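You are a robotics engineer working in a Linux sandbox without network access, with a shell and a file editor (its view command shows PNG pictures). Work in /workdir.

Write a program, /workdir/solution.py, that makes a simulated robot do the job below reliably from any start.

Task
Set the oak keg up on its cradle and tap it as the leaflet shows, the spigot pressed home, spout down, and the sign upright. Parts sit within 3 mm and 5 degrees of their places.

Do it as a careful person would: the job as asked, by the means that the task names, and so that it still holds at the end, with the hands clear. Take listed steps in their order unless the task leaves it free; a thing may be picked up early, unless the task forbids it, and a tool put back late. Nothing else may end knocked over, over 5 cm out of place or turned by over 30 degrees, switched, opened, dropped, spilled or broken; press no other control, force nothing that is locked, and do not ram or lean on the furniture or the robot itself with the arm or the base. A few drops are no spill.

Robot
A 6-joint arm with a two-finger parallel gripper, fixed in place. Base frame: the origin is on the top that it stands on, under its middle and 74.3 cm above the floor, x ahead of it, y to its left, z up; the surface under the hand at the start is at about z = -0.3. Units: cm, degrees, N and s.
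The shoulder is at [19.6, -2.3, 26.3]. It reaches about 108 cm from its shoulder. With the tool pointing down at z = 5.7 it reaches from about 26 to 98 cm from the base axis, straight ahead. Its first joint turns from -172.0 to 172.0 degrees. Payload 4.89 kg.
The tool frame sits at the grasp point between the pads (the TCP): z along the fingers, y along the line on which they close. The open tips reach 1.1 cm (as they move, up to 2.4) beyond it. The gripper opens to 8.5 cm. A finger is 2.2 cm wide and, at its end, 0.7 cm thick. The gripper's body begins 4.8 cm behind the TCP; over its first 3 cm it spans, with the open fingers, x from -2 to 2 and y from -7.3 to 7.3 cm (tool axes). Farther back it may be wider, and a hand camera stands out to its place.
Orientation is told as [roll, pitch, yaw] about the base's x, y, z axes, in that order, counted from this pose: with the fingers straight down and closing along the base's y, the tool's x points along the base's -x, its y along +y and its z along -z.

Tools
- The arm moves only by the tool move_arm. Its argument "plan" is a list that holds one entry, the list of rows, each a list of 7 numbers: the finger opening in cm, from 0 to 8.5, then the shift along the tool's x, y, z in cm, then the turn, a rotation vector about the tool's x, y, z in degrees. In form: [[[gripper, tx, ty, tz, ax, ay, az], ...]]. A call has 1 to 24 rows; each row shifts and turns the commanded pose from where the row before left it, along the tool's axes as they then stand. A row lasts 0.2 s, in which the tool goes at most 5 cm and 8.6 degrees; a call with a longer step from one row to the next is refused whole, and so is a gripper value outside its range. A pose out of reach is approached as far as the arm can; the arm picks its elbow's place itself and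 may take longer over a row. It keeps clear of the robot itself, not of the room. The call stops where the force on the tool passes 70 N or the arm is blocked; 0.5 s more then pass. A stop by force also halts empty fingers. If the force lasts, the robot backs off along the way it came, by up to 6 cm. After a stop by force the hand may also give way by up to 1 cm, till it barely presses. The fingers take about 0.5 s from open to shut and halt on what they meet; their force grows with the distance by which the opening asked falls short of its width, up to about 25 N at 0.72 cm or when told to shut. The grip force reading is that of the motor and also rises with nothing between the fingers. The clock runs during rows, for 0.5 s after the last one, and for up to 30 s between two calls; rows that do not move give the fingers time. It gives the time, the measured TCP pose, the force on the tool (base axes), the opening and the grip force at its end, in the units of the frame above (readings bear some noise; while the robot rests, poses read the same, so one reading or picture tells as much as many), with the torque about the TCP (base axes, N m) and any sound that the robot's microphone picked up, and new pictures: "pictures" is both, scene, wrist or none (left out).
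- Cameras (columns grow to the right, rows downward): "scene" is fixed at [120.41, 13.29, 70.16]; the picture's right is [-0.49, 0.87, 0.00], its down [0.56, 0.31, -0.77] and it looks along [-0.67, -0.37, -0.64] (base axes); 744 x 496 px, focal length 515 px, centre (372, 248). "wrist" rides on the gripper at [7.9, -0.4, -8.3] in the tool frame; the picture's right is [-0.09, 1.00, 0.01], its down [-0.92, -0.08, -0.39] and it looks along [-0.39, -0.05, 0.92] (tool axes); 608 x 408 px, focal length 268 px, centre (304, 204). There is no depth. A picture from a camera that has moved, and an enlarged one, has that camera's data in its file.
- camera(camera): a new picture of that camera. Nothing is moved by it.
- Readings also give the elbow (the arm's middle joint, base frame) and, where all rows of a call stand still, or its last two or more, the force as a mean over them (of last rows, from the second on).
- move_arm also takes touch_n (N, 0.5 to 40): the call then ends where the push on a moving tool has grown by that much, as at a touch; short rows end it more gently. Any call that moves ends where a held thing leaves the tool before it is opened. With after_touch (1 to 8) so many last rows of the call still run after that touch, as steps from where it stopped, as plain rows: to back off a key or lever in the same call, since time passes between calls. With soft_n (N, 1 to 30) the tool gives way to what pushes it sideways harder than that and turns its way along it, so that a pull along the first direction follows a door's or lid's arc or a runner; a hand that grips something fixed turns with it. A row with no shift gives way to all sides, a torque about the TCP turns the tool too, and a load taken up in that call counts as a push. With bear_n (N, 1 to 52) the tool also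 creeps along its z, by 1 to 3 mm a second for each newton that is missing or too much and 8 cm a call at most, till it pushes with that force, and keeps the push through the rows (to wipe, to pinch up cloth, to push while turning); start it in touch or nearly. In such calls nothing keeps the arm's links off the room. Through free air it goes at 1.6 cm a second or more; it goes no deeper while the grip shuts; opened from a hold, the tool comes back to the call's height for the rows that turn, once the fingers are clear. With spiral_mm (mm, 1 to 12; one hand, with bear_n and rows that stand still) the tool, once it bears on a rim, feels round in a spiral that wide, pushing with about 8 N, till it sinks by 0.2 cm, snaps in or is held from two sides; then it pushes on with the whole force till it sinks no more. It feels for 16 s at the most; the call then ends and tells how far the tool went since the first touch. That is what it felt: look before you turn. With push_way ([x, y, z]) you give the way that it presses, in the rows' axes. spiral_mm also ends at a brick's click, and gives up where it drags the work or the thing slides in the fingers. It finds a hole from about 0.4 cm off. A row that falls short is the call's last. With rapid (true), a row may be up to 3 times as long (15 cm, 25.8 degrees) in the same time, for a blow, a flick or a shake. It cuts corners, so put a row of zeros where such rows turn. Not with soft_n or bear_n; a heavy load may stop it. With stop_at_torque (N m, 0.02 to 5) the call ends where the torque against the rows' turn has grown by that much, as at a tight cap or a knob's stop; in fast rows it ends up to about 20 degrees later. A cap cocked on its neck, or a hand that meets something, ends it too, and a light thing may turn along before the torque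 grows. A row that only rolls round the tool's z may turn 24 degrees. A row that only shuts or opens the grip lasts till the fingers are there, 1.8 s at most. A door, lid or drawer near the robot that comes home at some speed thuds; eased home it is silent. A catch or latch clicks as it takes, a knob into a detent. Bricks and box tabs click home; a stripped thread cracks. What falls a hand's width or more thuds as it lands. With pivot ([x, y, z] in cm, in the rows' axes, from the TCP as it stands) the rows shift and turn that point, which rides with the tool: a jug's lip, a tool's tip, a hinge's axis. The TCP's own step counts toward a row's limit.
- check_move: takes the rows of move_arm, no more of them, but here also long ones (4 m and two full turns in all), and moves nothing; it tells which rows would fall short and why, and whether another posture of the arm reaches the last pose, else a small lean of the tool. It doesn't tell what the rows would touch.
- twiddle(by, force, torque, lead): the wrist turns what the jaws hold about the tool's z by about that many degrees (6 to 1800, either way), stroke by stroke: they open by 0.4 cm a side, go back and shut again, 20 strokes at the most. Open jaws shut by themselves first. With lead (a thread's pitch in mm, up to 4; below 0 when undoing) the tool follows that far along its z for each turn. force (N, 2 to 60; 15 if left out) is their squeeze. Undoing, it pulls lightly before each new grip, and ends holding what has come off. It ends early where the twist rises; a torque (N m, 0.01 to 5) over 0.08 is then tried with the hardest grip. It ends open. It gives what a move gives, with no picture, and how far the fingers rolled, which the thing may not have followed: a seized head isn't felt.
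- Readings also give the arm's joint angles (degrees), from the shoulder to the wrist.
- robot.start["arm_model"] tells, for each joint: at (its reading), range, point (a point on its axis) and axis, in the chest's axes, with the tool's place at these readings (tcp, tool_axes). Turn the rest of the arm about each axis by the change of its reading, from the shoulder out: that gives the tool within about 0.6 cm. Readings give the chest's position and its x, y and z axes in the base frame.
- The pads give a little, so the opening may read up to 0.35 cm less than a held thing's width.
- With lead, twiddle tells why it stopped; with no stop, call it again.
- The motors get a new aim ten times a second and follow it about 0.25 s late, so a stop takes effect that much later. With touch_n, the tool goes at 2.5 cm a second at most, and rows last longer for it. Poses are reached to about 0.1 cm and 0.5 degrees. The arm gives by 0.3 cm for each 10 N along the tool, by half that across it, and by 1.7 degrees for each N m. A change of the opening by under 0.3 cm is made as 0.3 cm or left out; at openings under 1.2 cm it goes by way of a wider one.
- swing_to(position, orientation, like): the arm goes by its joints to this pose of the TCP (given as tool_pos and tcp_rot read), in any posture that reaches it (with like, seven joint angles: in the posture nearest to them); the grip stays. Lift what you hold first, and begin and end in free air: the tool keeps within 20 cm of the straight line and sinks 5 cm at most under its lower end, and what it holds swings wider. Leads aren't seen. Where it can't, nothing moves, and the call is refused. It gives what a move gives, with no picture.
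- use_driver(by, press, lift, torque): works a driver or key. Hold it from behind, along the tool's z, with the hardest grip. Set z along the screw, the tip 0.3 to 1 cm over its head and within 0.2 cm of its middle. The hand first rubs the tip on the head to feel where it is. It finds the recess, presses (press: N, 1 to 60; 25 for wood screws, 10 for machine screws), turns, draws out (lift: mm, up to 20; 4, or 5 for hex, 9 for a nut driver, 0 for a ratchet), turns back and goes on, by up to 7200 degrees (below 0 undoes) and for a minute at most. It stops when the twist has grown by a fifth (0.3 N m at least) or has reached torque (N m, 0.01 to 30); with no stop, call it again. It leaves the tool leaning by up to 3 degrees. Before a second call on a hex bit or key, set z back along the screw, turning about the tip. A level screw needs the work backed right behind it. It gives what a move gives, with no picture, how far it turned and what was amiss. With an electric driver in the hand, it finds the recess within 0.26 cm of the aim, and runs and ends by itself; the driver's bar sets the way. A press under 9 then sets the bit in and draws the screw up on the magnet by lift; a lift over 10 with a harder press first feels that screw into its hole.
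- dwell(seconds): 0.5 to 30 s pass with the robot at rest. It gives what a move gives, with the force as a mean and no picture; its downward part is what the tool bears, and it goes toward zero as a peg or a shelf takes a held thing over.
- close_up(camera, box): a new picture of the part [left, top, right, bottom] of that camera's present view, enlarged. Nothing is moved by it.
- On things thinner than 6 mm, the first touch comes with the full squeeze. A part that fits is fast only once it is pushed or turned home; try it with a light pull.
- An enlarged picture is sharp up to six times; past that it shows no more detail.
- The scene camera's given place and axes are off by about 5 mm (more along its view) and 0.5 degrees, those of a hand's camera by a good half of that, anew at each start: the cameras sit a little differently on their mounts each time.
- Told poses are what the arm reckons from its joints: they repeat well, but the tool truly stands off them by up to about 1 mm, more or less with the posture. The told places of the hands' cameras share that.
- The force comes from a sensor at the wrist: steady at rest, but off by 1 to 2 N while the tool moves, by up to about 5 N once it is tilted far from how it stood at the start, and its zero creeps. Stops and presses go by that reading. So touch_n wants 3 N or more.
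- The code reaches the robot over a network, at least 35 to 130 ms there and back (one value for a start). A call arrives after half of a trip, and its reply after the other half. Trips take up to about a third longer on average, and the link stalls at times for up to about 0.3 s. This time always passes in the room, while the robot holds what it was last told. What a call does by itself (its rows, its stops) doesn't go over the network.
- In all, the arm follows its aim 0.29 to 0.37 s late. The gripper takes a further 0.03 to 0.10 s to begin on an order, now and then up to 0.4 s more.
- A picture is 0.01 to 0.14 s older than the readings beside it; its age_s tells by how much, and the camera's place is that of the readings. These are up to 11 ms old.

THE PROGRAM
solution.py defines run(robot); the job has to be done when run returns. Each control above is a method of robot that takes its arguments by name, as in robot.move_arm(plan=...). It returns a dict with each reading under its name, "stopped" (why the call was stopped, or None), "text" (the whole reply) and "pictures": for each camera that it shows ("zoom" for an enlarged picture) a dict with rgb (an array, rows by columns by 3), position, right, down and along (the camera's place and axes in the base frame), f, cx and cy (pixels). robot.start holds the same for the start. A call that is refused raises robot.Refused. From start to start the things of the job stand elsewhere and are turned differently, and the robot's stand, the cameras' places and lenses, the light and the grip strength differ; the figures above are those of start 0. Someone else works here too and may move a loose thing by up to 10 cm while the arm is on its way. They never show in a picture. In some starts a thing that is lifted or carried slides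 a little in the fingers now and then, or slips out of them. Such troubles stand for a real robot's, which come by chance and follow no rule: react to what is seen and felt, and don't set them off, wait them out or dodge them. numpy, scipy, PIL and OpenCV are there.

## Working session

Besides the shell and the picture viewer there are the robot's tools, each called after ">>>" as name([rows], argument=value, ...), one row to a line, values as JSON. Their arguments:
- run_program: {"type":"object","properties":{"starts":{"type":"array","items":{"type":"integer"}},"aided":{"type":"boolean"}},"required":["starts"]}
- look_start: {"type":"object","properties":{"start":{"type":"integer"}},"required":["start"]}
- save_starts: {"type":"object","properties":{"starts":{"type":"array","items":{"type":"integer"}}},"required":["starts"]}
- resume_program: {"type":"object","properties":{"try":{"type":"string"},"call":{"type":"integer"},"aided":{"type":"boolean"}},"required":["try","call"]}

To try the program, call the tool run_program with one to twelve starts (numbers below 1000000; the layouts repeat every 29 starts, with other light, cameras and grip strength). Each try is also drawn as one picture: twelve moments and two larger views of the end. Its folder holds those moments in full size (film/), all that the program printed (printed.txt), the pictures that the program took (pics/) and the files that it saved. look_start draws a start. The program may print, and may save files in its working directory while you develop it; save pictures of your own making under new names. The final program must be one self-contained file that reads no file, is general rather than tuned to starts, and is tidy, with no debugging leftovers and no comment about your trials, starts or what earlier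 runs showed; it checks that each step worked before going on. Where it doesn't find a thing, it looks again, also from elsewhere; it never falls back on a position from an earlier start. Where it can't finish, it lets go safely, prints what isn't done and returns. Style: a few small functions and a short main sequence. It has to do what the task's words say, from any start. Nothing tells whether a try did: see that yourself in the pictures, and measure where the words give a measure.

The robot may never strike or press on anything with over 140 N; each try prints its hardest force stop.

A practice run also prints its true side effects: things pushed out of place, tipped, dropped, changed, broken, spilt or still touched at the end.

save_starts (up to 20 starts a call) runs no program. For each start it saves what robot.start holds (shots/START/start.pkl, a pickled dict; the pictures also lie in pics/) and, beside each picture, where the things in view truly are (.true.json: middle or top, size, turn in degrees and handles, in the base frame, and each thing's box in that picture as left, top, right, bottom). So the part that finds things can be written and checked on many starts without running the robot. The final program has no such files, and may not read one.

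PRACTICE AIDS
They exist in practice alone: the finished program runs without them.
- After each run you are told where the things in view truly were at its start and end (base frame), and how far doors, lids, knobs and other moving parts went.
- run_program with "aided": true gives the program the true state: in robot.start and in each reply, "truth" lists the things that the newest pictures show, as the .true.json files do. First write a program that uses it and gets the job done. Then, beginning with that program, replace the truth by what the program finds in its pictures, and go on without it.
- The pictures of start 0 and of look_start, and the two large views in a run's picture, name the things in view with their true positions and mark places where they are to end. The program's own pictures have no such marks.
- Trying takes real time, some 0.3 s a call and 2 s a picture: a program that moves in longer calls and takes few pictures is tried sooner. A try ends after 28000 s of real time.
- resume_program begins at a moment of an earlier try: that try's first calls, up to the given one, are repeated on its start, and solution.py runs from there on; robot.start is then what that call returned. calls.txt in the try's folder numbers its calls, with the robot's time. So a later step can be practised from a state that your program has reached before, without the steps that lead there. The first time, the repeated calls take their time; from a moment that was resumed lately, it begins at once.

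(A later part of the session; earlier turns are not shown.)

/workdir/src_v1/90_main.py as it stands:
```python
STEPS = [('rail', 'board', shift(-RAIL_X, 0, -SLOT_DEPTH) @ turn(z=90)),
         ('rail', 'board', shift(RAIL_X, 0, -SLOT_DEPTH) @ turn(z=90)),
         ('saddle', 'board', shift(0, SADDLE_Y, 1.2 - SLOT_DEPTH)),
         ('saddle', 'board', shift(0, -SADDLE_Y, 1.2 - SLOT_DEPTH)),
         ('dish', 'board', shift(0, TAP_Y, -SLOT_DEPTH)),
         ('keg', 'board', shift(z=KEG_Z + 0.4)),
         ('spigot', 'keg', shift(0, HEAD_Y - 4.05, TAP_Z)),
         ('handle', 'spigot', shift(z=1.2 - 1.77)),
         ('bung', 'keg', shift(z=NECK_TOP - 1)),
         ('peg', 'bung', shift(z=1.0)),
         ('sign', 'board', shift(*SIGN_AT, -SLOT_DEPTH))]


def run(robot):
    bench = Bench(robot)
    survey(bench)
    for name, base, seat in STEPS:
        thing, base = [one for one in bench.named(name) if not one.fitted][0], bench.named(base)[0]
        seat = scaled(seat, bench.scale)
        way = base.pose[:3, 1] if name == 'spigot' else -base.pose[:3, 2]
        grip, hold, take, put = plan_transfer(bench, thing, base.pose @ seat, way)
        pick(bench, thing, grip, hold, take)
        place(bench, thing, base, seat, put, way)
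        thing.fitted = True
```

```bash
cd /workdir && cat src/30_arm_model.py src/40_vision.py
```

```text
# ---------------------------------------------------------------- the robot's build

DOWN = turn(y=180)                                  # the tool at roll, pitch and yaw 0
SHOULDER = np.array([6.0, 0.0, 26.3])               # where the first two axes cross
UPPER_ARM, FOREARM, WRIST_SIDE, WRIST_LENGTH, HAND_LENGTH = 42.5, 39.2, 13.4, 10.0, 24.18
JOINT_LIMITS = np.array([[-165, 165], [-90, 108], [7, 160], [-60, 268], [15, 165], [-171, 171]])


def tip_reach(opening):
    """How far the finger tips stand out beyond the TCP."""
    return np.sqrt(5.75 ** 2 - (opening / 2 - 0.57) ** 2) - 3.3


@lru_cache(maxsize=None)
def hand_shape(opening):
    """The gripper and its camera in the tool frame; the two pads come first."""
    half, tip = opening / 2, tip_reach(opening)

    def link(width, *corners):
        return Shape([np.array([(x, y, z) for y, z in corners for x in (-width, width)])])

    pad = block((-1.1, 1.1), (half, half + 0.75), (tip - 3.75, tip))
    finger = (block((-0.75, 0.75), (half + 0.7, half + 1.4), (tip - 3.8, tip - 0.5))
              + block((-1.4, 1.4), (half + 0.1, half + 1.5), (tip - 5.2, tip - 3.75))
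              + link(1.9, (half + 0.15, tip - 4.4), (half + 1.4, tip - 4.9), (2.0, -8.2), (0.7, -7.6))
              + link(0.8, (half + 1.4, tip - 3.8), (half + 3.2, tip - 4.4), (5.9 + 0.35 * half, tip - 8.8),
                     (5.6 + 0.25 * half, tip - 10.2), (3.0, -9.0)))
    body = (link(1.8, (-1.8, -4.8), (1.8, -4.8), (4.2, -8), (-4.2, -8), (4, -10), (-4, -10))
            + Shape(lathe((3.9, -20), (3.9, -10)).solids)
            + block((-5.5, -3), (-1.8, 1.8), (-12.1, -8.2))
            + block((3.5, 10.3), (-2.3, 2.3), (-12.4, -7.9)))
    return pad + pad.moved(turn(z=180)) + finger + finger.moved(turn(z=180)) + body


MOUNTING = (block((-13.5, 14.2), (-22, 14.5), (5.2, 10.3)) + Shape(lathe((10, -1.5), (10, 6)).solids)
            + block((-11.5, -5.5), (-20, -14), (10, 120)))          # the robot's plate, its foot and its pole
TRUNK = Shape(lathe((7.5, 10), (7.5, 33)).solids).moved(shift(*SHOULDER[:2]))


def tool_at(joints):
    swing, upper, elbow, bend, side, roll = joints
    wrist = turn(z=swing) @ turn(y=upper) @ shift(z=UPPER_ARM) @ turn(y=elbow) @ shift(0, WRIST_SIDE, FOREARM)
    return (shift(*SHOULDER) @ wrist @ turn(y=-bend) @ shift(WRIST_LENGTH) @ turn(x=90 - side) @ DOWN
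            @ turn(z=roll) @ shift(z=HAND_LENGTH))


def joints_for(tool):
    """The joint angles, elbow up, that reach the tool pose, or None."""
    wrist = tool[:3, 3] - HAND_LENGTH * tool[:3, 2] - SHOULDER
    out = np.hypot(*wrist[:2])
    if out < WRIST_SIDE + 3:
        return None
    swing = heading(wrist) - np.degrees(np.arcsin(WRIST_SIDE / out))
    axes = turn(z=-swing) @ tool @ DOWN
    pitch, side = np.arctan2(axes[0, 2], axes[2, 2]), np.arccos(np.clip(-axes[1, 2], -1, 1))
    x, z = np.sqrt(out ** 2 - WRIST_SIDE ** 2) - WRIST_LENGTH * np.cos(pitch), wrist[2] + WRIST_LENGTH * np.sin(pitch)
    elbow = np.arccos(np.clip((x * x + z * z - UPPER_ARM ** 2 - FOREARM ** 2) / (2 * UPPER_ARM * FOREARM), -1, 1))
    upper = np.arctan2(x, z) - np.arctan2(FOREARM * np.sin(elbow), UPPER_ARM + FOREARM * np.cos(elbow))
    joints = np.array([swing, *np.degrees([upper, elbow, upper + elbow - pitch, side, np.arctan2(-axes[1, 0], axes[1, 1])])])
    return joints if ((joints > JOINT_LIMITS[:, 0]) & (joints < JOINT_LIMITS[:, 1])).all() else None


def link_points(joints):
    """Points along the middle of the upper arm, of the forearm and of the wrist."""
    shoulder = shift(*SHOULDER) @ turn(z=joints[0]) @ turn(y=joints[1])
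    elbow = shoulder @ shift(z=UPPER_ARM) @ turn(y=joints[2])
    wrist = elbow @ shift(z=FOREARM) @ turn(y=-joints[3])
    bends = [(0, y, 0) for y in (0, 4, 8)] + [(x, WRIST_SIDE, 0) for x in (-1.5, 2, 6)]
    return (apply(shoulder, np.linspace([0, 13.8, 0], [0, 13.8, UPPER_ARM], 12)),
            apply(elbow, np.linspace([0, 0.7, 0], [0, 0.7, FOREARM], 12)),
            np.r_[apply(wrist, bends), apply(tool_at(joints), [(0, 0, z) for z in (-26, -22)])])


def clearance(tool, opening, obstacles, load=None, most=3.0):
    """How far the robot, and the points of a load in its tool frame, keep from the obstacles; below 0 out of reach."""
    joints = joints_for(tool)
    if joints is None:
        return -10
    hand = apply(tool, hand_shape(round(opening, 1)).skin)
    points = hand if load is None else np.r_[hand, apply(tool, load)]
    upper_arm, forearm, wrist = link_points(joints)

    def apart(a, b):
        return norm(a[:, None] - b, axis=2).min()

    return min(obstacles.gap(points, most), obstacles.gap(np.r_[forearm, wrist], most + 5) - 5,
               MOUNTING.gap(upper_arm, most + 6) - 6, TRUNK.gap(points, most), TRUNK.gap(wrist, most + 5) - 5,
               apart(upper_arm, points[::20]) - 7, apart(upper_arm, wrist) - 10, apart(forearm, points[::20]) - 4.5)


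def straight(a, b, step=3.0, turn_step=6.0):
    """Poses along the straight way from a to b, without a."""
    way = offset(a, b)
    count = int(max(norm(way[:3]) / step, norm(way[3:]) / turn_step)) + 1
    return [a @ nudge(way * i / count) for i in range(1, count + 1)]


def swung(a, b):
    """Poses from a to b along which all joints turn evenly, starting and ending gently."""
    first, last = joints_for(a), joints_for(b)
    if first is None or last is None:
        return straight(a, b)
    coarse = [tool_at(joints) for joints in np.linspace(first, last, 9)]
    steps = np.array([offset(p, q) for p, q in zip(coarse, coarse[1:])])
    count = int(8 * max(norm(steps[:, :3], axis=1).max() / 4.2, norm(steps[:, 3:], axis=1).max() / 7.5)) + 1
    shares = np.cumsum([0.33, 0.67] + [1] * max(count - 2, 0) + [0.67, 0.33])
    return [tool_at(first + (last - first) * share / shares[-1]) for share in shares]


def route(start, end, room):
    """Poses from one tool pose to another at which room(pose) stays ample, or None."""
    need = min(2.5, room(start) - 0.1), min(2.5, room(end) - 0.1)

    def clear(poses):
        for pose in poses:
            along = norm(pose[:3, 3] - start[:3, 3]), norm(pose[:3, 3] - end[:3, 3])
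            if room(pose) < min(2.5, need[0] + 0.15 * along[0], need[1] + 0.15 * along[1]):
                return False
        return True

    def exits(pose):
        outward = np.r_[pose[:2, 3] - SHOULDER[:2], 0] / norm(pose[:2, 3] - SHOULDER[:2])
        ways = [(0, 0), (5, 0), (10, 0), (17, 0), (26, 0), (8, 8), (8, -8), (20, 14), (20, -14), (2, 12)]
        moved = [(up + 1.5 * abs(out), shift(*(outward * out + [0, 0, up])) @ pose) for up, out in ways]
        return [(cost, other) for cost, other in moved if clear(straight(pose, other))]

    if clear(swung(start, end)):
        return swung(start, end)
    for (_, a), (_, b) in sorted(itertools.product(exits(start), exits(end)), key=lambda pair: pair[0][0] + pair[1][0]):
        if clear(swung(a, b)):
            return straight(start, a) + [a] + swung(a, b) + [b] + straight(b, end)
    return None


# ---------------------------------------------------------------- pictures

def read(image, pixels):
    """The image's values at an array of pixels."""
    pixels = (pixels - 0.5).astype(np.float32)
    return cv2.remap(image, pixels[..., 0], pixels[..., 1], cv2.INTER_LINEAR)


def squared_gradient(image, blur):
    """The colour gradient with its angle doubled, so that both signs of an edge count alike."""
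    image = cv2.GaussianBlur(image, (0, 0), blur)
    gx, gy = (cv2.Scharr(image, -1, *order, scale=1 / 32) for order in ((1, 0), (0, 1)))
    total = np.ones((1, 3), np.float32)
    return np.dstack([cv2.transform(gx * gx - gy * gy, total), cv2.transform(2 * gx * gy, total)])


def doubled(normals):
    return np.stack([normals[..., 0] ** 2 - normals[..., 1] ** 2, 2 * normals[..., 0] * normals[..., 1]], -1)


def camera_pose(picture):
    axes = Rotation.from_matrix(np.c_[picture['right'], picture['down'], picture['along']])
    return shift(*picture['position']) @ turn(*axes.as_rotvec(degrees=True))


class View:
    """A picture, its camera, and what of the robot stood in it."""

    def __init__(self, picture, mount, robot_shape):
        self.rgb = picture['rgb']
        self.focal, self.centre = picture['f'], np.array([picture['cx'], picture['cy']])
        self.size = np.array(self.rgb.shape[1::-1])
        self.told = camera_pose(picture)
        self.pose = self.told @ mount
        self.robot_shape = robot_shape

    @property
    def tones(self):
        return 16 * np.sqrt(self.rgb.astype(np.float32) + 20)

    @cached_property
    def gradient(self):
        return squared_gradient(self.tones, 0.8)

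    @cached_property
    def grain(self):
        return max(0.6, float(np.median(norm(self.gradient[::3, ::3], axis=2))) ** 0.5)

    def weights(self, screen):
        """How much each pixel tells about the bench: most straight down, nothing on the robot or on the screen."""
        free = np.zeros(self.size[::-1], np.uint8)
        free[2:-2, 2:-2] = 1
        for solid in self.robot_shape.solids + screen.solids:
            points = np.concatenate([share * solid + (1 - share) * solid[:48, None] for share in (0.2, 0.5)]).reshape(-1, 3)
            ahead = np.r_[solid, points][apply(inv(self.pose), np.r_[solid, points])[:, 2] > 1]
            if len(ahead) > 4:
                cv2.fillConvexPoly(free, cv2.convexHull(self.project(ahead).astype(np.int32)), 0)
        rays = (grid(*map(np.arange, self.size)).swapaxes(0, 1) - self.centre) / self.focal
        steep = -(rays @ self.pose[2, :2] + self.pose[2, 2]) / np.sqrt(1 + (rays ** 2).sum(2))
        return (cv2.erode(free, np.ones((9, 9))) * np.maximum(steep - 0.35, 0) * 3).astype(np.float32)

    def project(self, points):
        points = (points - self.pose[:3, 3]) @ self.pose[:3, :3]
        return points[..., :2] / np.maximum(points[..., 2:], 0.01) * self.focal + self.centre

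    def covers(self, pixels):
        return ((pixels > 4) & (pixels < self.size - 4)).all(-1)

    def sees(self, points, screen=Shape()):
        eye = self.pose[:3, 3]
        seen = self.covers(self.project(points))
        seen[seen] = ~self.robot_shape.hides(eye, points[seen], 0.06) & ~screen.hides(eye, points[seen], -0.02)
        return seen

    def trace(self, edges, pose):
        """Pixels, normals and pixels per cm of the edge points of a shape at the pose."""
        points = apply(pose, edges[:, :3])
        pixels = self.project(points)
        along = self.project(apply(pose, edges[:, :3] + 0.01 * edges[:, 3:])) - pixels
        zoom = self.focal / ((points - self.pose[:3, 3]) @ self.pose[:3, 2])
        return pixels, along[:, ::-1] * [1, -1] / norm(along, axis=1, keepdims=True), zoom

    def nearest_edges(self, pixels, normals, reach):
        """How far along each normal the likeliest edge lies, and its strength in grains (0 for none)."""
        steps = np.arange(-int(reach.max()) - 2, int(reach.max()) + 3)
        gradient = read(self.gradient, pixels[:, None] + steps[:, None] * normals[:, None])
        strength = np.sqrt(np.maximum((gradient * doubled(normals)[:, None]).sum(2), 0)) / self.grain
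        before, here, after, steps = strength[:, :-2], strength[:, 1:-1], strength[:, 2:], steps[1:-1]
        peak = (here >= before) & (here > after) & (here > 2.2) & (np.abs(steps) <= reach[:, None] + 0.5)
        best = np.arange(len(pixels)), (peak * here ** 0.6 * np.exp(-1.5 * (steps / reach[:, None]) ** 2)).argmax(1)
        bend = np.minimum(before + after - 2 * here, -1e-6)[best]
        return steps[best[1]] + np.clip((before - after)[best] / (2 * bend), -1, 1), (peak * here)[best]


def visible_edges(shape, view, pose, screen):
    edges = shape.outline((inv(pose) @ view.pose)[:3, 3])
    return edges[view.sees(apply(pose, edges[:, :3]), screen)]


def agreement(shape, views, pose, screen=Shape()):
    """The share of the shape's visible edges that the views show."""
    found = [np.zeros(10)]
    for view in views:
        edges = visible_edges(shape, view, pose, screen)
        if len(edges):
            pixels, normals, zoom = view.trace(edges, pose)
            reach = np.maximum(0.06 * zoom, 1.0)
            distance, strength = view.nearest_edges(pixels, normals, reach)
            found.append(np.minimum(strength / 4, 1) * (np.abs(distance) < reach))
    return np.concatenate(found).mean()


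def edge_equations(view, edges, poses, reach):
    """Per edge point: how far off its edge lies, how far that is trusted, how far off it may be,
    and how it moves from the first of the poses to each of the others."""
    pixels, normals, zoom = view.trace(edges, poses[0])
    distance, strength = view.nearest_edges(pixels, normals, np.maximum(reach * zoom, 1.5))
    trust = 0.15 * strength ** 2 / (strength ** 2 + 25) / (0.3 ** 2 + (0.01 * zoom) ** 2)
    moves = [((view.project(apply(pose, edges[:, :3])) - pixels) * normals).sum(1) for pose in poses[1:]]
    return np.array([distance, trust, np.maximum(0.5 * reach * zoom, 0.7), *moves])


def fit_pose(shape, views, guess, spread, reach=0.4, screen=Shape(), axes=np.eye(4)):
    """The pose near the guess at which the shape's edges meet those in the views, and their agreement.

    spread tells how far the guess may be off along and about the given axes; the screen hides edges.
    """
    pivot = shift(*(apply(guess, shape.middle) - axes[:3, 3])) @ axes
    ways = np.diag(spread)[np.flatnonzero(spread)].astype(float)
    x, unit, rest = np.zeros(len(ways)), np.eye(len(ways)), inv(pivot) @ guess
    for number, reach in enumerate(np.geomspace(reach, 0.06, 7)):
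        poses = [pivot @ nudge(y @ ways) @ rest for y in [x, *(x + 1e-3 * unit)]]
        if number in (0, 3):
            seen = [(view, visible_edges(shape, view, poses[0], screen)) for view in views]
        equations = [edge_equations(view, edges, poses, reach) for view, edges in seen if len(edges)]
        if not equations:
            return guess, 0.0
        distance, trust, limit, *moves = np.hstack(equations)
        slopes, step = 1e3 * np.array(moves), np.zeros(len(x))
        for _ in range(5):
            weighted = slopes * trust / (1 + ((step @ slopes - distance) / limit) ** 2) ** 2
            step = np.linalg.solve(weighted @ slopes.T + unit, weighted @ distance - x)
        x = x + step
    pose = pivot @ nudge(x @ ways) @ rest
    return pose, agreement(shape, views, pose, screen)


class Relief:
    """The level and upright edges on which several views agree, at each height over a patch of the bench."""

    def __init__(self, views, frame, half_x, half_y, pitch, screen=Shape()):
        self.views, self.pitch, self.corner = views, pitch, frame @ shift(-half_x, -half_y)
        self.size = round(2 * half_x / pitch), round(2 * half_y / pitch)
        self.layers, self.sources = {}, []
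        for view in views:
            zoom = pitch * view.focal / (inv(frame) @ view.pose)[2, 3]
            tones = cv2.GaussianBlur(view.tones, (0, 0), np.clip(0.35 * zoom, 0.1, 5))
            self.sources.append((view, np.dstack([tones, view.weights(screen) * np.float32(min(zoom, 2) / 1.5)])))

    def layer(self, level):
        if level not in self.layers:
            self.layers[level] = self.compute_layer(level)
        return self.layers[level]

    def compute_layer(self, level):
        total = np.zeros((3, *self.size[::-1]), np.float32)
        count = np.full((2, *self.size[::-1]), 0.5, np.float32)
        for view, image in self.sources:
            plane = inv(view.pose) @ self.corner @ shift(z=level * self.pitch)
            lens = np.array([[view.focal, 0, view.centre[0] - 0.5], [0, view.focal, view.centre[1] - 0.5], [0, 0, 1]])
            image = cv2.warpPerspective(image, lens @ plane[:3, [0, 1, 3]] * [self.pitch, self.pitch, 1], self.size,
                                        flags=cv2.INTER_LINEAR | cv2.WARP_INVERSE_MAP)
            left, top, width, height = cv2.boundingRect((image[..., 3] > 0).astype(np.uint8))
            if width and height:
                rows, columns = slice(top, top + height), slice(left, left + width)
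                weight = image[rows, columns, 3]
                a, b = cv2.split(squared_gradient(image[rows, columns, :3], 0.9))
                gain = weight / (cv2.magnitude(a, b) + 10)
                eye = (inv(plane)[:3, 3] / self.pitch).astype(np.float32)
                y, x = (np.float32(axis) - at for axis, at in zip(np.ogrid[rows, columns], eye[1::-1]))
                aslant = 1 / (x * x + y * y + 0.1 * eye[2] ** 2)
                total[:, rows, columns] += gain * [a, b, aslant * (a * (y * y - x * x) - 2 * b * x * y)]
                count[:, rows, columns] += weight, weight * aslant * (x * x + y * y)
        return total / count[[0, 0, 1]]

    def match(self, edges):
        """How well edge points suit the layers, for every shift of them."""
        total = np.zeros(self.size[::-1], np.float32)
        height, width = total.shape
        places = (edges[:, :3] / self.pitch).round().astype(int)
        for (x, y, level), weights in zip(places, np.c_[-doubled(edges[:, 3:5]), edges[:, 5] ** 8]):
            part = total[max(-y, 0):height - max(y, 0), max(-x, 0):width - max(x, 0)]
            for image, weight in zip(self.layer(level), weights):
                if abs(weight) > 0.1 and abs(x) < width and abs(y) < height:
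                    cv2.scaleAdd(image[max(y, 0):height + min(y, 0), max(x, 0):width + min(x, 0)], weight, part, part)
        return total / len(edges)

    def footprint(self, shape):
        mask = np.zeros(self.size[::-1], np.uint8)
        for solid in shape.moved(inv(self.corner), 1 / self.pitch).solids:
            cv2.fillConvexPoly(mask, cv2.convexHull(solid[:, :2].round().astype(np.int32)), 1)
        return mask > 0

    def candidates(self, shape, rest, yaws, count, where=True):
        """The likeliest poses, with scores, of a shape that lies as rest tells, shifted and turned on the patch."""
        lying = shape.moved(rest)
        sky = lying.middle + [0, 0, 1000]
        edges = lying.outline(sky)
        edges = edges[~lying.hides(sky, edges[:, :3] + [0, 0, 0.9], 0.05)]
        edges = np.r_[edges, lying.edges[(np.abs(lying.edges[:, 5]) > 0.95) & (lying.edges[:, 2] > 1.5)]]
        edges = edges[::len(edges) // 100 + 1]
        best = np.full(self.size[::-1], -1, np.float32)
        best_yaw = np.zeros_like(best)
        for yaw in yaws:
            score = self.match(Shape(edges=edges).moved(turn(z=yaw)).edges)
            length = (turn(z=yaw)[1::-1, 0] * (np.ptp(edges[:, 0]) + 0.5) / self.pitch).round().astype(int)
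            runs_on = np.minimum(np.roll(score, length, (0, 1)), np.roll(score, -length, (0, 1)))
            score -= 0.8 * np.maximum(runs_on, 0)       # a long line is no part
            best_yaw[score > best] = yaw
            best = np.maximum(best, score)
        peaks = np.argwhere((best == maximum_filter(best * where, 7)) & (best > 0.1))
        peaks = sorted(map(tuple, peaks), key=lambda peak: -best[peak])[:count]
        return [(best[y, x], self.corner @ shift(x * self.pitch, y * self.pitch) @ turn(z=best_yaw[y, x]) @ rest)
                for y, x in peaks]
```

```bash
cd /workdir && cat src/50_arm.py src/60_bench.py src/70_finding.py
```

```text
# ---------------------------------------------------------------- the robot

class Arm:
    """The robot's controls, in poses of the base frame."""

    def __init__(self, robot):
        self.robot, self.reading = robot, robot.start
        self.aim, self.opening, self.heard = self.tool, 8.5, ''
        self.mount = np.eye(4)          # how the hand camera sits off its told pose
        self.first_view = self.view(robot.start['pictures']['wrist'])
        self.lens = inv(self.tool) @ self.first_view.told

    @property
    def tool(self):
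        roll, pitch, yaw = self.reading['tcp_rot']
        return shift(*self.reading['tool_pos']) @ turn(z=yaw) @ turn(y=pitch) @ turn(x=roll) @ DOWN

    @property
    def width(self):
        return float(np.clip(self.reading['width'], 0, 8.5))

    @property
    def force(self):
        return np.array(self.reading.get('mean force', self.reading['wrist_force']))

    def follow(self, poses, **options):
        """Go through the poses; tell why the robot stopped, if it did."""
        for first in range(0, len(poses), 24):
            way = [self.aim] + poses[first:first + 24]
            self.reading = self.robot.move_arm(plan=self.plan(way), **options)
            self.heard += str(self.reading.get('heard', ''))
            self.aim = way[-1]
            if self.reading['stopped']:
                passed = [pose for a, b in zip(way, way[1:]) for pose in [a] + straight(a, b, 0.04, 0.3)]
                self.aim = min(passed, key=lambda pose: norm((pose - self.tool) * [5, 5, 5, 1]))
            miss = offset(self.aim, self.tool)
            if 'bear_n' in options or norm(self.force) < 7 and (norm(miss[:3]) > 0.35 or norm(miss[3:]) > 1.5):
                self.aim = self.tool
            elif norm(self.force) < 7 and norm((way[0] - way[-1])[:3, 3]) > 3:
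                self.aim = self.aim @ nudge(0.3 * miss)
            if self.reading['stopped']:
                break
        return self.reading['stopped']

    def plan(self, way):
        return [[[float(self.opening), *offset(a, b).tolist()] for a, b in zip(way, way[1:])]]

    def slide_to(self, pose, step=3.0, **options):
        return self.follow(straight(self.aim, pose, step), **options)

    def settle_at(self, pose):
        """Come as near to a pose close by as the arm's smallest steps allow."""
        for _ in range(3):
            miss = (offset(self.tool, pose).reshape(2, 3) @ self.tool[:3, :3].T)
            miss *= np.abs(miss) > [[0.065], [0.3]]
            if miss.any():
                self.follow([self.aim @ nudge(0.7 * (miss @ self.tool[:3, :3]).ravel())])

    def feel(self, *steps):
        """Make small steps, rest, and tell the force."""
        poses = [shift(*way) @ self.aim for way in np.cumsum([np.zeros(3), *steps], axis=0)]
        self.follow(poses[1:] + poses[-1:] * 6)
        return self.force

    def set_opening(self, opening):
        self.opening = float(np.clip(opening, 0, 8.5))
        self.follow([self.aim])

    def allows(self, poses):
        """Whether the robot would go through the poses without meeting itself."""
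        way = [self.aim] + poses[::-1][::len(poses) // 24 + 1][::-1]
        return 'would fall short' not in self.robot.check_move(plan=self.plan(way))

    def view(self, picture):
        return View(picture, self.mount, hand_shape(round(self.width, 1)).moved(self.tool))

    def look(self, points=None):
        """A view from the hand camera, enlarged round the points where there are any."""
        if points is not None:
            whole = self.first_view
            pixels = np.clip(whole.project(apply(whole.told @ inv(self.tool @ self.lens @ self.mount), points)), 0, whole.size)
            half = whole.size * np.clip(0.6 * ((np.ptp(pixels, axis=0) + 10) / whole.size).max(), 1 / 12, 1 / 2)
            middle = np.clip((pixels.min(0) + pixels.max(0)) / 2, half, whole.size - half)
            if half[0] < 0.45 * whole.size[0]:
                box = np.r_[middle - half, middle + half].round().astype(int).tolist()
                return self.view(self.robot.close_up(camera='wrist', box=box)['pictures']['zoom'])
        return self.view(self.robot.camera(camera='wrist')['pictures']['wrist'])

    def look_from_afar(self):
        return View(self.robot.camera(camera='scene')['pictures']['scene'], np.eye(4), Shape())


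# ---------------------------------------------------------------- knowing the bench

UP = np.array([0.0, 0.0, 1.0])
RESTING = [0.3, 0.3, 0.1, 1, 1, 4]          # spreads for a thing on a known level surface,
FREE = [0.3, 0.3, 0.3, 3, 3, 3]             # and for one that may lie any way
IN_HAND = [0.1, 0.04, 0.1, 0.7, 2, 0.7]     # and, in the axes of the tool, for one between the pads
HOVER = 2.2                                 # how far before its place a carried thing halts
LIKELY, SURE = 0.58, 0.76                   # agreements of a model with the pictures
BENCH_HALF, WALL_Y = (64, 42), 39           # the bench round the board, and where the wall's sills begin


def slanted(azimuth, slant):
    return (turn(z=azimuth) @ turn(y=slant))[:3, 2]


class Bench:
    """Where everything is, and moves of the arm among it."""

    def __init__(self, robot):
        self.arm = Arm(robot)
        self.things, self.held, self.hold, self.held_width = [], None, None, 0
        self.scale, self.views, self.sightings = 0.965, [], []
        self.headroom = 27          # how tall the things may be that are not yet found

    @property
    def board(self):
        return self.things[0]

    @property
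    def top(self):
        """The frame on the bench's top under the board."""
        return self.on_board(z=-BOARD_THICKNESS)

    def on_board(self, x=0.0, y=0.0, z=0.0):
        return self.board.pose @ scaled(shift(x, y, z), self.scale)

    def named(self, name):
        return [thing for thing in self.things if thing.name == name]

    def bodies(self, *but):
        return sum((thing.body for thing in self.things
                    if thing.known and thing not in but and thing is not self.held), MOUNTING)

    def obstacles(self, *but):
        top = block((-200, 200), (-200, 200), (-10, self.headroom))
        if not self.things:
            return MOUNTING + top
        return self.bodies(*but) + (top + block((-200, 200), (WALL_Y, 200), (0, 150))).moved(self.top)

    def room(self):
        """A function that tells the clearance of the robot and of what it holds at a tool pose."""
        obstacles = self.obstacles()
        load = apply(self.hold, self.held.shape.skin) if self.held else None
        opening = self.arm.width if self.held else max(self.arm.width, self.arm.opening)
        return lambda tool: clearance(tool, opening, obstacles, load)

    def travel(self, tool):
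        """Go to a tool pose by a clear way; tell whether there is one."""
        poses = route(self.arm.aim, tool, self.room())
        if poses is None or not self.arm.allows(poses):
            return False
        stopped = self.arm.follow(poses)
        self.check_hold()
        if stopped:
            raise Trouble(f'the arm {stopped}')
        return True

    def check_hold(self):
        """Notice when the fingers have closed further than the held thing lets them."""
        if self.held and self.arm.width < self.held_width - 0.45:
            thing, self.held = self.held, None
            thing.pose, thing.known = self.arm.tool @ self.hold, False
            raise Trouble(f'the {thing.name} has slipped out')

    def face(self, point, side=UP, distance=25.0, roll=None, screen=Shape()):
        """Bring the hand camera to where it sees the point from about that side; tell whether it got there."""
        now, options = joints_for(self.arm.aim), []
        leans = [(0, 0)] + [(azimuth, lean) for lean in (18, 36, 54) for azimuth in range(0, 360, 30)]
        for (azimuth, lean), yaw, aside in itertools.product(leans, range(0, 360, 30), (4, 20)):
            tool = turn(*np.cross(UP, slanted(azimuth, 90)) * lean) @ turn(z=yaw) @ DOWN
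            sight = (tool @ turn(y=-aside))[:3, 2]
            for far in (1, 1.3) if angle(-sight, side) < 45 else ():
                pose = shift(*(point - far * distance * sight - apply(tool, self.arm.lens[:3, 3]))) @ tool
                joints = joints_for(pose)
                if joints is not None:
                    cost = angle(-sight, side) + 0.15 * lean + 50 * (far - 1)
                    cost += 0.08 * np.abs(joints - now).sum() if now is not None else 0
                    options.append((cost + (0 if roll is None else 0.4 * abs(joints[5] - roll)), pose))
        room = self.room()
        for _, pose in sorted(options, key=lambda option: option[0]):
            hidden = screen.hides((pose @ self.arm.lens)[:3, 3], point[None])[0]
            if not hidden and room(pose) > 2 and self.travel(pose):
                return True
        return False


# ---------------------------------------------------------------- finding things

def sight_board(bench, views, near=None):
    """The board's pose in the views, wherever it is or near a pose, and its agreement."""
    shape = KINDS['board'].shape.moved(scale=bench.scale)
    if near is None:
        found = Relief(views, shift(45), 60, 100, 0.5).candidates(shape, shift(z=1), range(0, 360, 3), 4)
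    else:
        relief = Relief(views, near, 20, 22, 0.25)
        found = [one for z in np.arange(-4, 4.1, 0.5) for one in relief.candidates(shape, shift(z=z), (-2, -1, 0, 1, 2), 1)]
    spread, reach = ([1, 1, 0.5, 0.1, 0.1, 2], 0.8) if near is None else ([1, 1, 1, 1, 1, 1], 0.4)
    fits = [fit_pose(shape, views, pose, spread, reach) for _, pose in sorted(found, key=lambda one: -one[0])[:4]]
    return max(fits, key=lambda fit: fit[1], default=(None, 0))


def levelled(pose, z=None):
    return shift(*pose[:2, 3], pose[2, 3] if z is None else z) @ turn(z=heading(pose[:3, 0]))


def find_board(bench):
    """The board's rough pose, proposed by the scene camera or else by the hand camera, and confirmed from above."""
    def outlooks():
        yield [bench.arm.look_from_afar()]
        for azimuth in 0, -45, 45, -90, 90:
            if bench.face(SHOULDER * [1, 1, 0] + 55 * slanted(azimuth, 90), distance=55):
                yield [bench.arm.look()]
                yield [bench.arm.look_from_afar()]

    for views in outlooks():
        pose, agreed = sight_board(bench, views)
        if agreed > 0.3 and bench.face(levelled(pose, 1)[:3, 3], distance=43):
            pose, agreed = sight_board(bench, [bench.arm.look()], levelled(pose, 1))
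            if agreed > 0.55:
                return levelled(pose, 1)
    raise Trouble('the board was not found')


def calibrate(bench, stations):
    """Measure the board's pose, the kit's size and how the hand camera sits, with more views round the board."""
    rough, arm = bench.board.pose, bench.arm
    corners = grid((-11, 11), (-15, 10), [0]).reshape(-1, 3)
    middle, front = apply(rough, corners.mean(0)), heading(SHOULDER - rough[:3, 3])
    for azimuth, slant, height, roll in stations:
        if bench.face(middle, slanted(front + azimuth, slant), height / np.cos(np.radians(slant)), roll):
            view = arm.look(apply(rough, corners))
            pose, agreed = sight_board(bench, [view], rough)
            if agreed > 0.55:
                bench.sightings.append((view, apply(inv(view.pose) @ pose, corners * bench.scale)))
    if len(bench.sightings) < 4:
        raise Trouble('the board could not be measured')

    def misses(x):
        board = apply(rough @ shift(*x[:3]) @ turn(z=x[3]), corners * (bench.scale + x[4]))
        pairs = [(apply(inv(view.told @ nudge(x[5:])), board), seen) for view, seen in bench.sightings]
        angles = np.ravel([a[:, :2] / a[:, 2:] - b[:, :2] / b[:, 2:] for a, b in pairs])
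        return np.r_[angles / 0.001, x[5:] / 0.5]

    x = least_squares(misses, np.zeros(11), loss='soft_l1').x
    print('DBG calib', len(bench.sightings), x.round(3), np.abs(misses(x)).max(), bench.scale + x[4])
    bench.scale += x[4]
    bench.things[0] = Thing('board', bench.scale, rough @ shift(*x[:3]) @ turn(z=x[3]))
    arm.mount = nudge(x[5:])
    for view in bench.views + [view for view, _ in bench.sightings]:
        view.pose = view.told @ arm.mount


def fly_over(bench, side=UP):
    """Views of the whole bench."""
    spots = [(x, y) for y, xs in ((-14, (-44, -22, 0, 22, 44)), (14, (44, 22, 0, -22, -44))) for x in xs]
    views = []
    for x, y in spots:
        spot = bench.top @ shift(x, y)
        if bench.face(spot[:3, 3], side, 43 / side[2]):
            views += [bench.arm.look(), bench.arm.look(apply(spot, circle(14, 0).edges[:, :3]))]
    return views


def sharpest(views, point, screen, count=6):
    seeing = [view for view in views if view.sees(point[None], screen)[0]]
    return sorted(seeing, key=lambda view: norm(view.pose[:3, 3] - point) / view.focal)[:count]


def proposals(bench, thing, relief, rests):
    """Poses at which the relief's views seem to show the thing, with their merits, the best first."""
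    supports = [other for other in bench.things if other.floors and other.known]
    floors = [(0, ~relief.footprint(sum((support.body for support in supports), Shape())))]
    floors += [(z, relief.footprint(support.body)) for support in supports for z in support.floors if thing.grips]
    step, found = min(15, np.degrees(2.2 * relief.pitch / thing.shape.radius)), []
    for (z, where), rest in itertools.product(floors, rests):
        if where.any():
            yaws = np.arange(0, (thing.repeat or 1) if abs(rest[2, 2]) > 0.99 else 360, step)
            found += relief.candidates(thing.shape, shift(z=z) @ rest, yaws, 25, where)
    screen, others, tried, fits = bench.bodies(thing), bench.bodies(thing, *supports), [], []
    for score, pose in sorted(found, key=lambda one: -one[0]):
        new = all(norm(pose - other) > 0.7 for other in tried)
        if new and len(tried) < 6 + 2 * len(rests) and others.gap(apply(pose, thing.shape.skin), 1) > -0.35:
            tried.append(pose)
            views = sharpest(relief.views, apply(pose, thing.shape.middle), others)
            pose, agreed = fit_pose(thing.shape, views, pose, RESTING, 0.4, screen)
            fits.append((score * agreed ** 2, pose))
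    return sorted(fits, key=lambda fit: -fit[0])


def inspect(bench, thing, spread=FREE):
    """Look at a thing closely from two sides and correct its pose; tell how well it agrees."""
    views, front, screen = [], heading(SHOULDER - thing.middle), bench.bodies(thing)
    crown = np.r_[thing.middle[:2], thing.body.corners[:, 2].max() - 0.3 * np.ptp(thing.body.corners[:, 2])]
    for azimuth in 50, -50, 140, -140:
        if len(views) < 2 and bench.face(crown, slanted(front + azimuth, 38), 19 + thing.shape.radius, screen=screen):
            views.append(bench.arm.look(thing.body.corners))
    thing.pose, agreed = fit_pose(thing.shape, views, thing.pose, spread, 0.4, screen)
    return agreed


def find(bench, thing, relief, rests):
    """Go through the proposals for a thing till a close look confirms one."""
    last, seen = thing.pose, []
    found = proposals(bench, thing, relief, rests)
    for merit, thing.pose in found[:4]:
        if merit > max(0.04, 0.4 * found[0][0]) and all(agreed < SURE for agreed, _ in seen):
            seen.append((inspect(bench, thing, RESTING), thing.pose))
            print('DBG found', thing.name, np.round([m for m, _ in found[:4]], 2), round(seen[-1][0], 2), thing.middle.round(2), round(tilt(thing.pose), 1))
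    agreed, pose = max(seen, key=lambda one: one[0], default=(0, None))
    thing.known = agreed > LIKELY
    thing.pose = pose if thing.known else last
    return thing.known


def look_around(bench, point, first):
    """Views of the bench round a point, from above and from three sides."""
    spot, views = shift(*point[:2], bench.top[2, 3]), []
    for side in [UP] + [slanted(first + azimuth, 28) for azimuth in (0, 120, 240)]:
        if bench.face(spot[:3, 3], side, 38):
            views += [bench.arm.look(), bench.arm.look(apply(spot, circle(12, 0).edges[:, :3]))]
    return views


def find_again(bench, thing):
    """Search for a thing round where it was last, then all over the bench, from ever other sides."""
    def reliefs():
        screen = bench.bodies(*[other for other in bench.things if other.floors]) + TRUNK
        pitch = 0.4 if thing.shape.radius > 10 else 0.2
        front = heading(-bench.top[:3, 1])
        for azimuth in 0, 70, -70:
            if thing.pose is not None:
                patch = shift(*thing.middle[:2], bench.top[2, 3])
                yield Relief(look_around(bench, thing.middle, front + azimuth), patch, 24, 24, pitch, screen)
            yield Relief(fly_over(bench, slanted(front + azimuth, 25)), bench.top, *BENCH_HALF, pitch, screen)

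    if not any(find(bench, thing, relief, thing.rests) for relief in reliefs()):
        raise GiveUp(f'the {thing.name} was not found')


def survey(bench):
    """Find everything on the bench: first the board, then what is tall, then the rest."""
    bench.things = [Thing('board', bench.scale, find_board(bench))]
    calibrate(bench, [(0, 0, 42, 0), (0, 0, 42, 120), (100, 35, 42, 90), (0, 40, 42, 0), (-100, 35, 42, -90),
                      (180, 20, 42, -120)])
    bench.views = fly_over(bench)
    relief = Relief(bench.views, bench.top, *BENCH_HALF, 0.4, MOUNTING + TRUNK)
    sizes = [(proposals(bench, Thing('leaflet', size), relief, [np.eye(4)])[0], size) for size in (0.94, 0.965, 0.99)]
    (_, pose), size = max(sizes, key=lambda fit: fit[0][0])
    bench.things.append(Thing('leaflet', size, pose))
    pose = proposals(bench, Thing('keg', bench.scale), relief, [shift(z=CHOCK_Z * bench.scale)])[0][1]
    pose = min(pose, pose @ turn(z=180), key=lambda one: norm(one[:3, 0] - bench.top[:3, 0]))
    bench.things.append(Thing('keg', bench.scale, pose))
    bench.headroom = 8
    calibrate(bench, [(0, 15, 22, -100), (0, 0, 22, 60)])
    bench.things[2] = keg = Thing('keg', bench.scale, pose)
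    print('DBG keg', inspect(bench, keg))
    bench.things.append(Thing('chock', bench.scale, levelled(keg.pose, bench.top[2, 3])))
    views = bench.views + [view for view, _ in bench.sightings]
    for names in ('rack', 'stand', 'rail', 'rail', 'saddle', 'saddle', 'spigot'), ('dish', 'bung', 'peg', 'sign', 'handle'):
        supports = [other for other in bench.things if other.floors]
        relief = Relief(views, bench.top, *BENCH_HALF, 0.2, bench.bodies(*supports) + TRUNK)
        for name in names:
            bench.things.append(Thing(name, bench.scale))
            find(bench, bench.things[-1], relief, bench.things[-1].rests[:1])
    bench.headroom, bench.views, bench.sightings = 0, [], []
```

```bash
cd /workdir && cat src/75_planning.py src/80_handling.py src/90_main.py; ls dev runs
```

```text
# ---------------------------------------------------------------- choosing grips

@dataclass(eq=False)
class Hold:
    """A thing's pose in the tool frame, by one of its grips."""
    pose: np.ndarray
    grip: Grip
    cost: float


@dataclass
class Stance:
    """How the open hand stands at a thing, and where it waits before or after."""
    tool: np.ndarray
    opening: float
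    away: np.ndarray
    cost: float


@lru_cache(maxsize=None)
def holds(thing):
    """All ways to hold a thing, the best first: in the middle of the pads, by their ends, or by their corners."""
    found = []
    for grip, lean, flip in itertools.product(thing.grips, range(-170, 181, 10), (0, 180) if thing.repeat == 360 else (0,)):
        facing = grip.frame @ turn(z=flip) @ DOWN @ turn(y=lean)
        slant = min(180 - tilt(facing), 70)
        for aside, depth, cost in [(0, grip.depth, 0), (0, 0.35, 20), (0, 0.15, 45)] + [(x, 0.38, 35) for x in (-0.7, 0.7)]:
            tool = facing @ shift(aside, 0, depth - tip_reach(grip.width))
            found.append(Hold(inv(tool), grip, grip.cost + cost + 0.3 * slant + 0.01 * slant ** 2))
    return sorted(found, key=lambda hold: hold.cost)


@lru_cache(maxsize=None)
def only_pads_touch(thing, hold):
    hand, skin = hand_shape(round(hold.grip.width + 0.25, 1)), apply(hold.pose, thing.shape.skin)
    return hand.gap(skin, 1) > 0.05 and hand.gap(skin * [1, 0, 1] - [0, 0, 0.5], 1) > 0.05


def stance(tool, width, obstacles, least):
    """The stance for the open hand at a tool pose, or None where there is no room or reach."""
    shut = clearance(tool, width, obstacles)
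    if shut < least:
        return None
    joints = joints_for(tool)
    strain = np.maximum(15 - np.minimum(joints - JOINT_LIMITS[:, 0], JOINT_LIMITS[:, 1] - joints), 0).sum()
    for spare in 2.0, 1.2, 0.7:
        opening = min(width + spare, 8.5)
        room = min(shut, clearance(tool, opening, obstacles))
        for back in (-tool[:3, 2], UP, 0.6 * (UP - tool[:3, 2])) if room > least else ():
            away = shift(*5 * back) @ tool
            rooms = [clearance(pose, opening, obstacles) for pose in straight(tool, away, 1.3)]
            if min(rooms) > min(room, 0.6) - 0.05:
                return Stance(tool, opening, away, 2 * strain + 10 * (2 - spare) + 20 * max(0.7 - room, 0) + 5 * (3 - rooms[-1]))
    return None


def stance_at(thing, pose, out, hold, width, obstacles, least=0.1):
    """The best stance for holding a thing so at a pose, from which it leaves by the shift out."""
    tools = [like @ inv(hold) for like in thing.likenesses(pose)]
    found = [stance(tool, width, obstacles, least) for tool in tools
             if tool[2, 2] < 0.1 and clearance(shift(*out) @ tool, width, obstacles) > least]
    return min(filter(None, found), key=lambda one: one.cost, default=None)


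class Planner:
    """Chooses how to take one thing from where it lies to a place."""

    def __init__(self, bench, thing):
        self.bench, self.thing, self.obstacles, self.stances = bench, thing, bench.obstacles(thing), {}
        self.here = Place(thing, np.eye(4), 1)

    def stance(self, place, hold):
        if (id(place), hold) not in self.stances:
            out = -(place.entry + HOVER) * place.way
            self.stances[id(place), hold] = stance_at(self.thing, place.goal, out, hold.pose, hold.grip.width, self.obstacles)
        return self.stances[id(place), hold]

    def shared_hold(self, a, b):
        """The best hold that suits both places, or None."""
        best, least = None, np.inf
        for hold in holds(self.thing):
            if hold.cost + 10 < least and only_pads_touch(self.thing, hold) and self.stance(a, hold) and self.stance(b, hold):
                cost = hold.cost + self.stance(a, hold).cost + self.stance(b, hold).cost
                best, least = (hold, cost) if cost < least else (best, least)
        return best

    def next_move(self, places):
        """The hold, the stance to take it, and the place to go: one of those given, else a stop on the way there."""
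        stops = free_places(self.bench, self.thing, self.thing.rests)
        for _ in range(4):
            for place in places:
                hold = self.shared_hold(self.here, place)
                if hold:
                    return hold, self.stance(self.here, hold), place
            places = [stop for stop in stops if any(self.shared_hold(place, stop) for place in places)]
        raise Trouble(f'no grip takes the {self.thing.name} to its place')


def free_places(bench, thing, rests):
    """Places for the thing, in the given rests, on the roomiest spot of the bench near by."""
    others = bench.bodies(thing)

    def merit(spot):
        reach = norm(spot[:2] - SHOULDER[:2])
        room = others.gap(spot + np.outer([0.2, 6, 12], UP), 16)
        return room - 0.06 * norm(spot - thing.middle) - 0.5 * max(abs(reach - 60) - 12, 0)

    spots = grid(np.arange(-48, 49, 3), np.arange(-18, 19, 3), [0]).reshape(-1, 3)
    x, y, _ = max(spots, key=lambda spot: merit(apply(bench.top, spot)))
    return [Place(bench.board, shift(x, y, -BOARD_THICKNESS * bench.scale) @ turn(z=yaw) @ rest)
            for rest in rests for yaw in range(0, (thing.repeat or 1) if abs(rest[2, 2]) > 0.99 else 360, 90)]


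# ---------------------------------------------------------------- handling things

def refit(thing, views, guess, spread, screen, axes=np.eye(4)):
    """Fit a thing near the guess; where that agrees badly, also from a little further off in all ways."""
    best = fit_pose(thing.shape, views, guess, spread, 0.35, screen, axes)
    if best[1] < SURE:
        wide = np.array(spread) * 4
        pivot = shift(*(apply(guess, thing.shape.middle) - axes[:3, 3])) @ axes
        starts = [pivot @ nudge(side * way) @ inv(pivot) @ guess for way in np.diag(wide) for side in (-2, -1, 1, 2)]
        fits = [fit_pose(thing.shape, views, start, wide, 0.45, screen, axes) for start in [guess] + starts]
        other = max(fits, key=lambda fit: fit[1])
        best = other if other[1] > max(best[1] + 0.08, LIKELY) else best
    return best


def measure_hold(bench, view):
    """Correct how the thing sits in the hand."""
    tool = bench.arm.tool
    pose, agreed = refit(bench.held, [view], tool @ bench.hold, IN_HAND, bench.bodies(), tool)
    print('DBG hold', (offset(tool @ bench.hold, pose)).round(2), round(agreed, 2))
    bench.hold = inv(tool) @ pose
    return agreed


def notice_moved(bench, view, thing):
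    """Mark the loose things round a thing that the view should show and doesn't."""
    for other in bench.things:
        if other.grips and other.known and not other.place and 0 < norm(other.middle - thing.middle) < 22:
            screen = bench.bodies(other)
            if view.sees(other.body.corners, screen).mean() > 0.7:
                other.known = fit_pose(other.shape, [view], other.pose, RESTING, 0.3, screen)[1] > 0.35
                print('DBG   neighbour', other.name, round(fit_pose(other.shape, [view], other.pose, RESTING, 0.3, screen)[1], 2))
            if not other.known:
                raise Trouble(f'the {other.name} is not where it was')


def pick(bench, thing, hold, take):
    """Take a thing up, after a last look at it from close by."""
    arm = bench.arm
    arm.opening = take.opening
    if not bench.travel(take.away):
        raise Trouble(f'there is no way to the {thing.name}')
    notice_moved(bench, arm.look(), thing)
    planned = take.tool @ hold.pose
    thing.pose, agreed = refit(thing, [arm.look(thing.body.corners)], planned, [0.2, 0.2, 0.03, 0.3, 0.3, 2], bench.bodies(thing))
    print('DBG before', thing.name, offset(planned, thing.pose).round(2), round(agreed, 2), 'lean', round(180 - tilt(take.tool)), 'cost', round(hold.cost), round(take.cost))
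    if agreed < LIKELY or norm(thing.body.corners - apply(planned, thing.shape.corners), axis=1).max() > 0.5:
        thing.known = agreed > SURE
        raise Trouble(f'the {thing.name} is not where it was')
    touched = arm.slide_to(thing.pose @ inv(hold.pose), 0.5, touch_n=5)
    if not touched or norm((thing.pose @ inv(hold.pose) - arm.tool)[:3, 3]) < 0.25:
        arm.set_opening(0)
    print('DBG grip', arm.width, round(hold.grip.width, 2), arm.force, touched)
    if abs(arm.width - hold.grip.width) > 0.35:
        arm.set_opening(take.opening)
        arm.slide_to(take.away, 1.5)
        thing.known = False
        raise Trouble(f'the fingers did not get the {thing.name}')
    held = inv(arm.tool) @ thing.pose
    bench.held, bench.hold, bench.held_width = thing, shift(y=-(held @ hold.grip.frame)[1, 3]) @ held, arm.width
    arm.slide_to(shift(z=1 + HOVER) @ arm.aim, 0.7)
    bench.check_hold()


def line_up(bench, place, gap):
    """See the held thing and its place in one picture, and bring it to the gap before the place; return the goal."""
    arm, thing, base = bench.arm, bench.held, place.base
    view = arm.look(np.r_[apply(arm.tool @ bench.hold, thing.shape.corners), apply(place.goal, thing.shape.corners)])
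    measure_hold(bench, view)
    screen = bench.bodies(base) + thing.shape.moved(arm.tool @ bench.hold)
    mark = place.mark.moved(scale=bench.scale) if place.mark else base.shape
    pose, agreed = fit_pose(mark, [view], base.pose, [0.06, 0.06, 0.05, 0.1, 0.1, 0.2], 0.2, screen)
    print('DBG base', offset(base.pose, pose).round(2), round(agreed, 2))
    goal = thing.likeness(pose @ place.seat, arm.tool @ bench.hold)
    tool = shift(*-(place.entry + gap) * place.way) @ goal @ inv(bench.hold)
    if not arm.slide_to(tool, 0.5, touch_n=4) and gap < 0.5:
        arm.settle_at(tool)
    bench.check_hold()
    print('DBG over', offset(goal, arm.tool @ bench.hold).round(2), arm.force)
    return goal


def feel_in(bench, place, goal):
    arm, way = bench.arm, place.way
    zero, dodge, arm.heard = arm.feel(), [], ''
    for i in range(25):
        missing = (goal - arm.tool @ bench.hold)[:3, 3] @ way
        if missing < -0.4 or 'snap' in arm.heard: break
        force = arm.feel(*dodge, 0.2 * way) - zero
        against = -force @ way
        aside = force + against * way
        dodge = [-0.2 * way, 0.07 * aside / norm(aside)] if against > 1.3 and missing > 0.35 and norm(aside) > 0.15 * against else []
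        print('DBG step', offset(goal, arm.tool @ bench.hold).round(2)[:3], (force @ goal[:3, :3]).round(1), len(dodge))
    if place.mark:
        home = place.base.place.goal @ place.seat
        print('DBG pull', (arm.feel(((home - arm.tool @ bench.hold)[:3, 3] @ way) * way) - zero) @ way)


def insert(bench, place):
    arm, way = bench.arm, place.way
    line_up(bench, place, 0.7)
    goal = line_up(bench, place, 0.3)
    if place.base is not bench.board:
        return feel_in(bench, place, goal)
    stopped = arm.slide_to(shift(*(place.entry + 0.8) * way) @ arm.aim, 0.15, touch_n=4)
    print('DBG down', offset(goal, arm.tool @ bench.hold).round(2), arm.force, arm.reading['torque'], bool(stopped))
    if (goal - arm.tool @ bench.hold)[:3, 3] @ way > 0.3 and place.push:
        arm.follow([arm.aim] * 2, bear_n=place.push, spiral_mm=3, push_way=(way @ arm.aim[:3, :3]).tolist())
        print('DBG spiral', offset(goal, arm.tool @ bench.hold).round(2), arm.force)
    bench.check_hold()


def put(bench, place):
    """Carry the held thing to a place, set it in, and let go."""
    arm, thing = bench.arm, bench.held
    out = -(place.entry + HOVER) * place.way
    there = stance_at(thing, place.goal, out, bench.hold, arm.width, bench.obstacles(), -0.1)
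    if not there or not bench.travel(shift(*out) @ there.tool):
        raise Trouble(f'there is no way to the place of the {thing.name}')
    insert(bench, place)
    thing.pose, bench.held = arm.tool @ bench.hold, None
    arm.set_opening(there.opening)
    arm.slide_to(arm.aim @ inv(there.tool) @ there.away, 1.5)
    agreed = inspect(bench, thing)
    thing.known = agreed > LIKELY
    print('DBG inspected', thing.name, offset(thing.likeness(place.goal, thing.pose), thing.pose).round(2), round(agreed, 2))


def move(bench, thing, places):
    """Take a thing to one of the places, or one stop nearer to them."""
    hold, take, place = Planner(bench, thing).next_move(places)
    pick(bench, thing, hold, take)
    put(bench, place)


# ---------------------------------------------------------------- the job

# The leaflet's steps: part, what it goes on, its seat there, how far it enters, the push, the way in.
STEPS = [('rail', 'board', shift(-RAIL_X, 0, -SLOT_DEPTH) @ turn(z=90), SLOT_DEPTH, 10),
         ('rail', 'board', shift(RAIL_X, 0, -SLOT_DEPTH) @ turn(z=90), SLOT_DEPTH, 10),
         ('saddle', 'board', shift(0, SADDLE_Y, SADDLE_Z), 1.4, 10),
         ('saddle', 'board', shift(0, -SADDLE_Y, SADDLE_Z), 1.4, 10),
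         ('dish', 'board', shift(0, TAP_Y, -SLOT_DEPTH), SLOT_DEPTH, 8),
         ('keg', 'board', shift(z=KEG_Z), 1.5, 0),
         ('spigot', 'keg', shift(0, HEAD_Y - 3.95, TAP_Z), 1.9, 0, (0, 1, 0), TAP_HOLE),
         ('handle', 'spigot', shift(z=1.2 - 1.77), 1.8, 0),
         ('bung', 'keg', shift(z=NECK_TOP - 1), 1.0, 0),
         ('peg', 'bung', shift(z=1.0), 1.6, 0),
         ('sign', 'board', shift(*SIGN_AT, -SLOT_DEPTH), SLOT_DEPTH, 8)]


def sits(thing, place):
    goal = thing.likeness(place.goal, thing.pose)
    return norm(thing.middle - apply(goal, thing.shape.middle)) < 0.25 and norm(offset(goal, thing.pose)[3:]) < 4


def fit(bench, name, base, seat, entry, *how):
    """Do one step of the leaflet."""
    place = Place(bench.named(base)[0], scaled(seat, bench.scale), entry * bench.scale, *how)
    thing = [one for one in bench.named(name) if not one.place][0]
    for _ in range(4):
        try:
            for other in bench.things:
                if not other.known:
                    find_again(bench, other)
            if sits(thing, place):
                thing.place = place
                return
            move(bench, thing, [place])
        except Trouble as trouble:
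            print(trouble)
    raise GiveUp(f'the {name} could not be fitted')


def run(robot):
    bench = Bench(robot)
    survey(bench)
    for step in STEPS:
        fit(bench, *step)
dev:
base0.py
c12.pkl
cfg.json
draw.py
e1.py
e2.py
e3.py
e4.py
e5.py
e6.py
e7.py
e8.py
m1.pkl
m12.pkl
m12b.pkl
meas.py
mont.py
p1.py
pics.py
plan_all.py
replay.py
sol.py
sol_old.py
surv.py
t1.py
t2.py
t3.py
t4.py
t5.py
tail_rec.py
util.py

runs:
002_start0
003_start1
004_start7
005_start12
006_start12
007_start12
008_start0
008_start5
009_start1
009_start10
009_start2
009_start3
009_start4
009_start6
009_start7
009_start8
009_start9
010_start7
011_start7
012_start7
013_start7
014_start7
```

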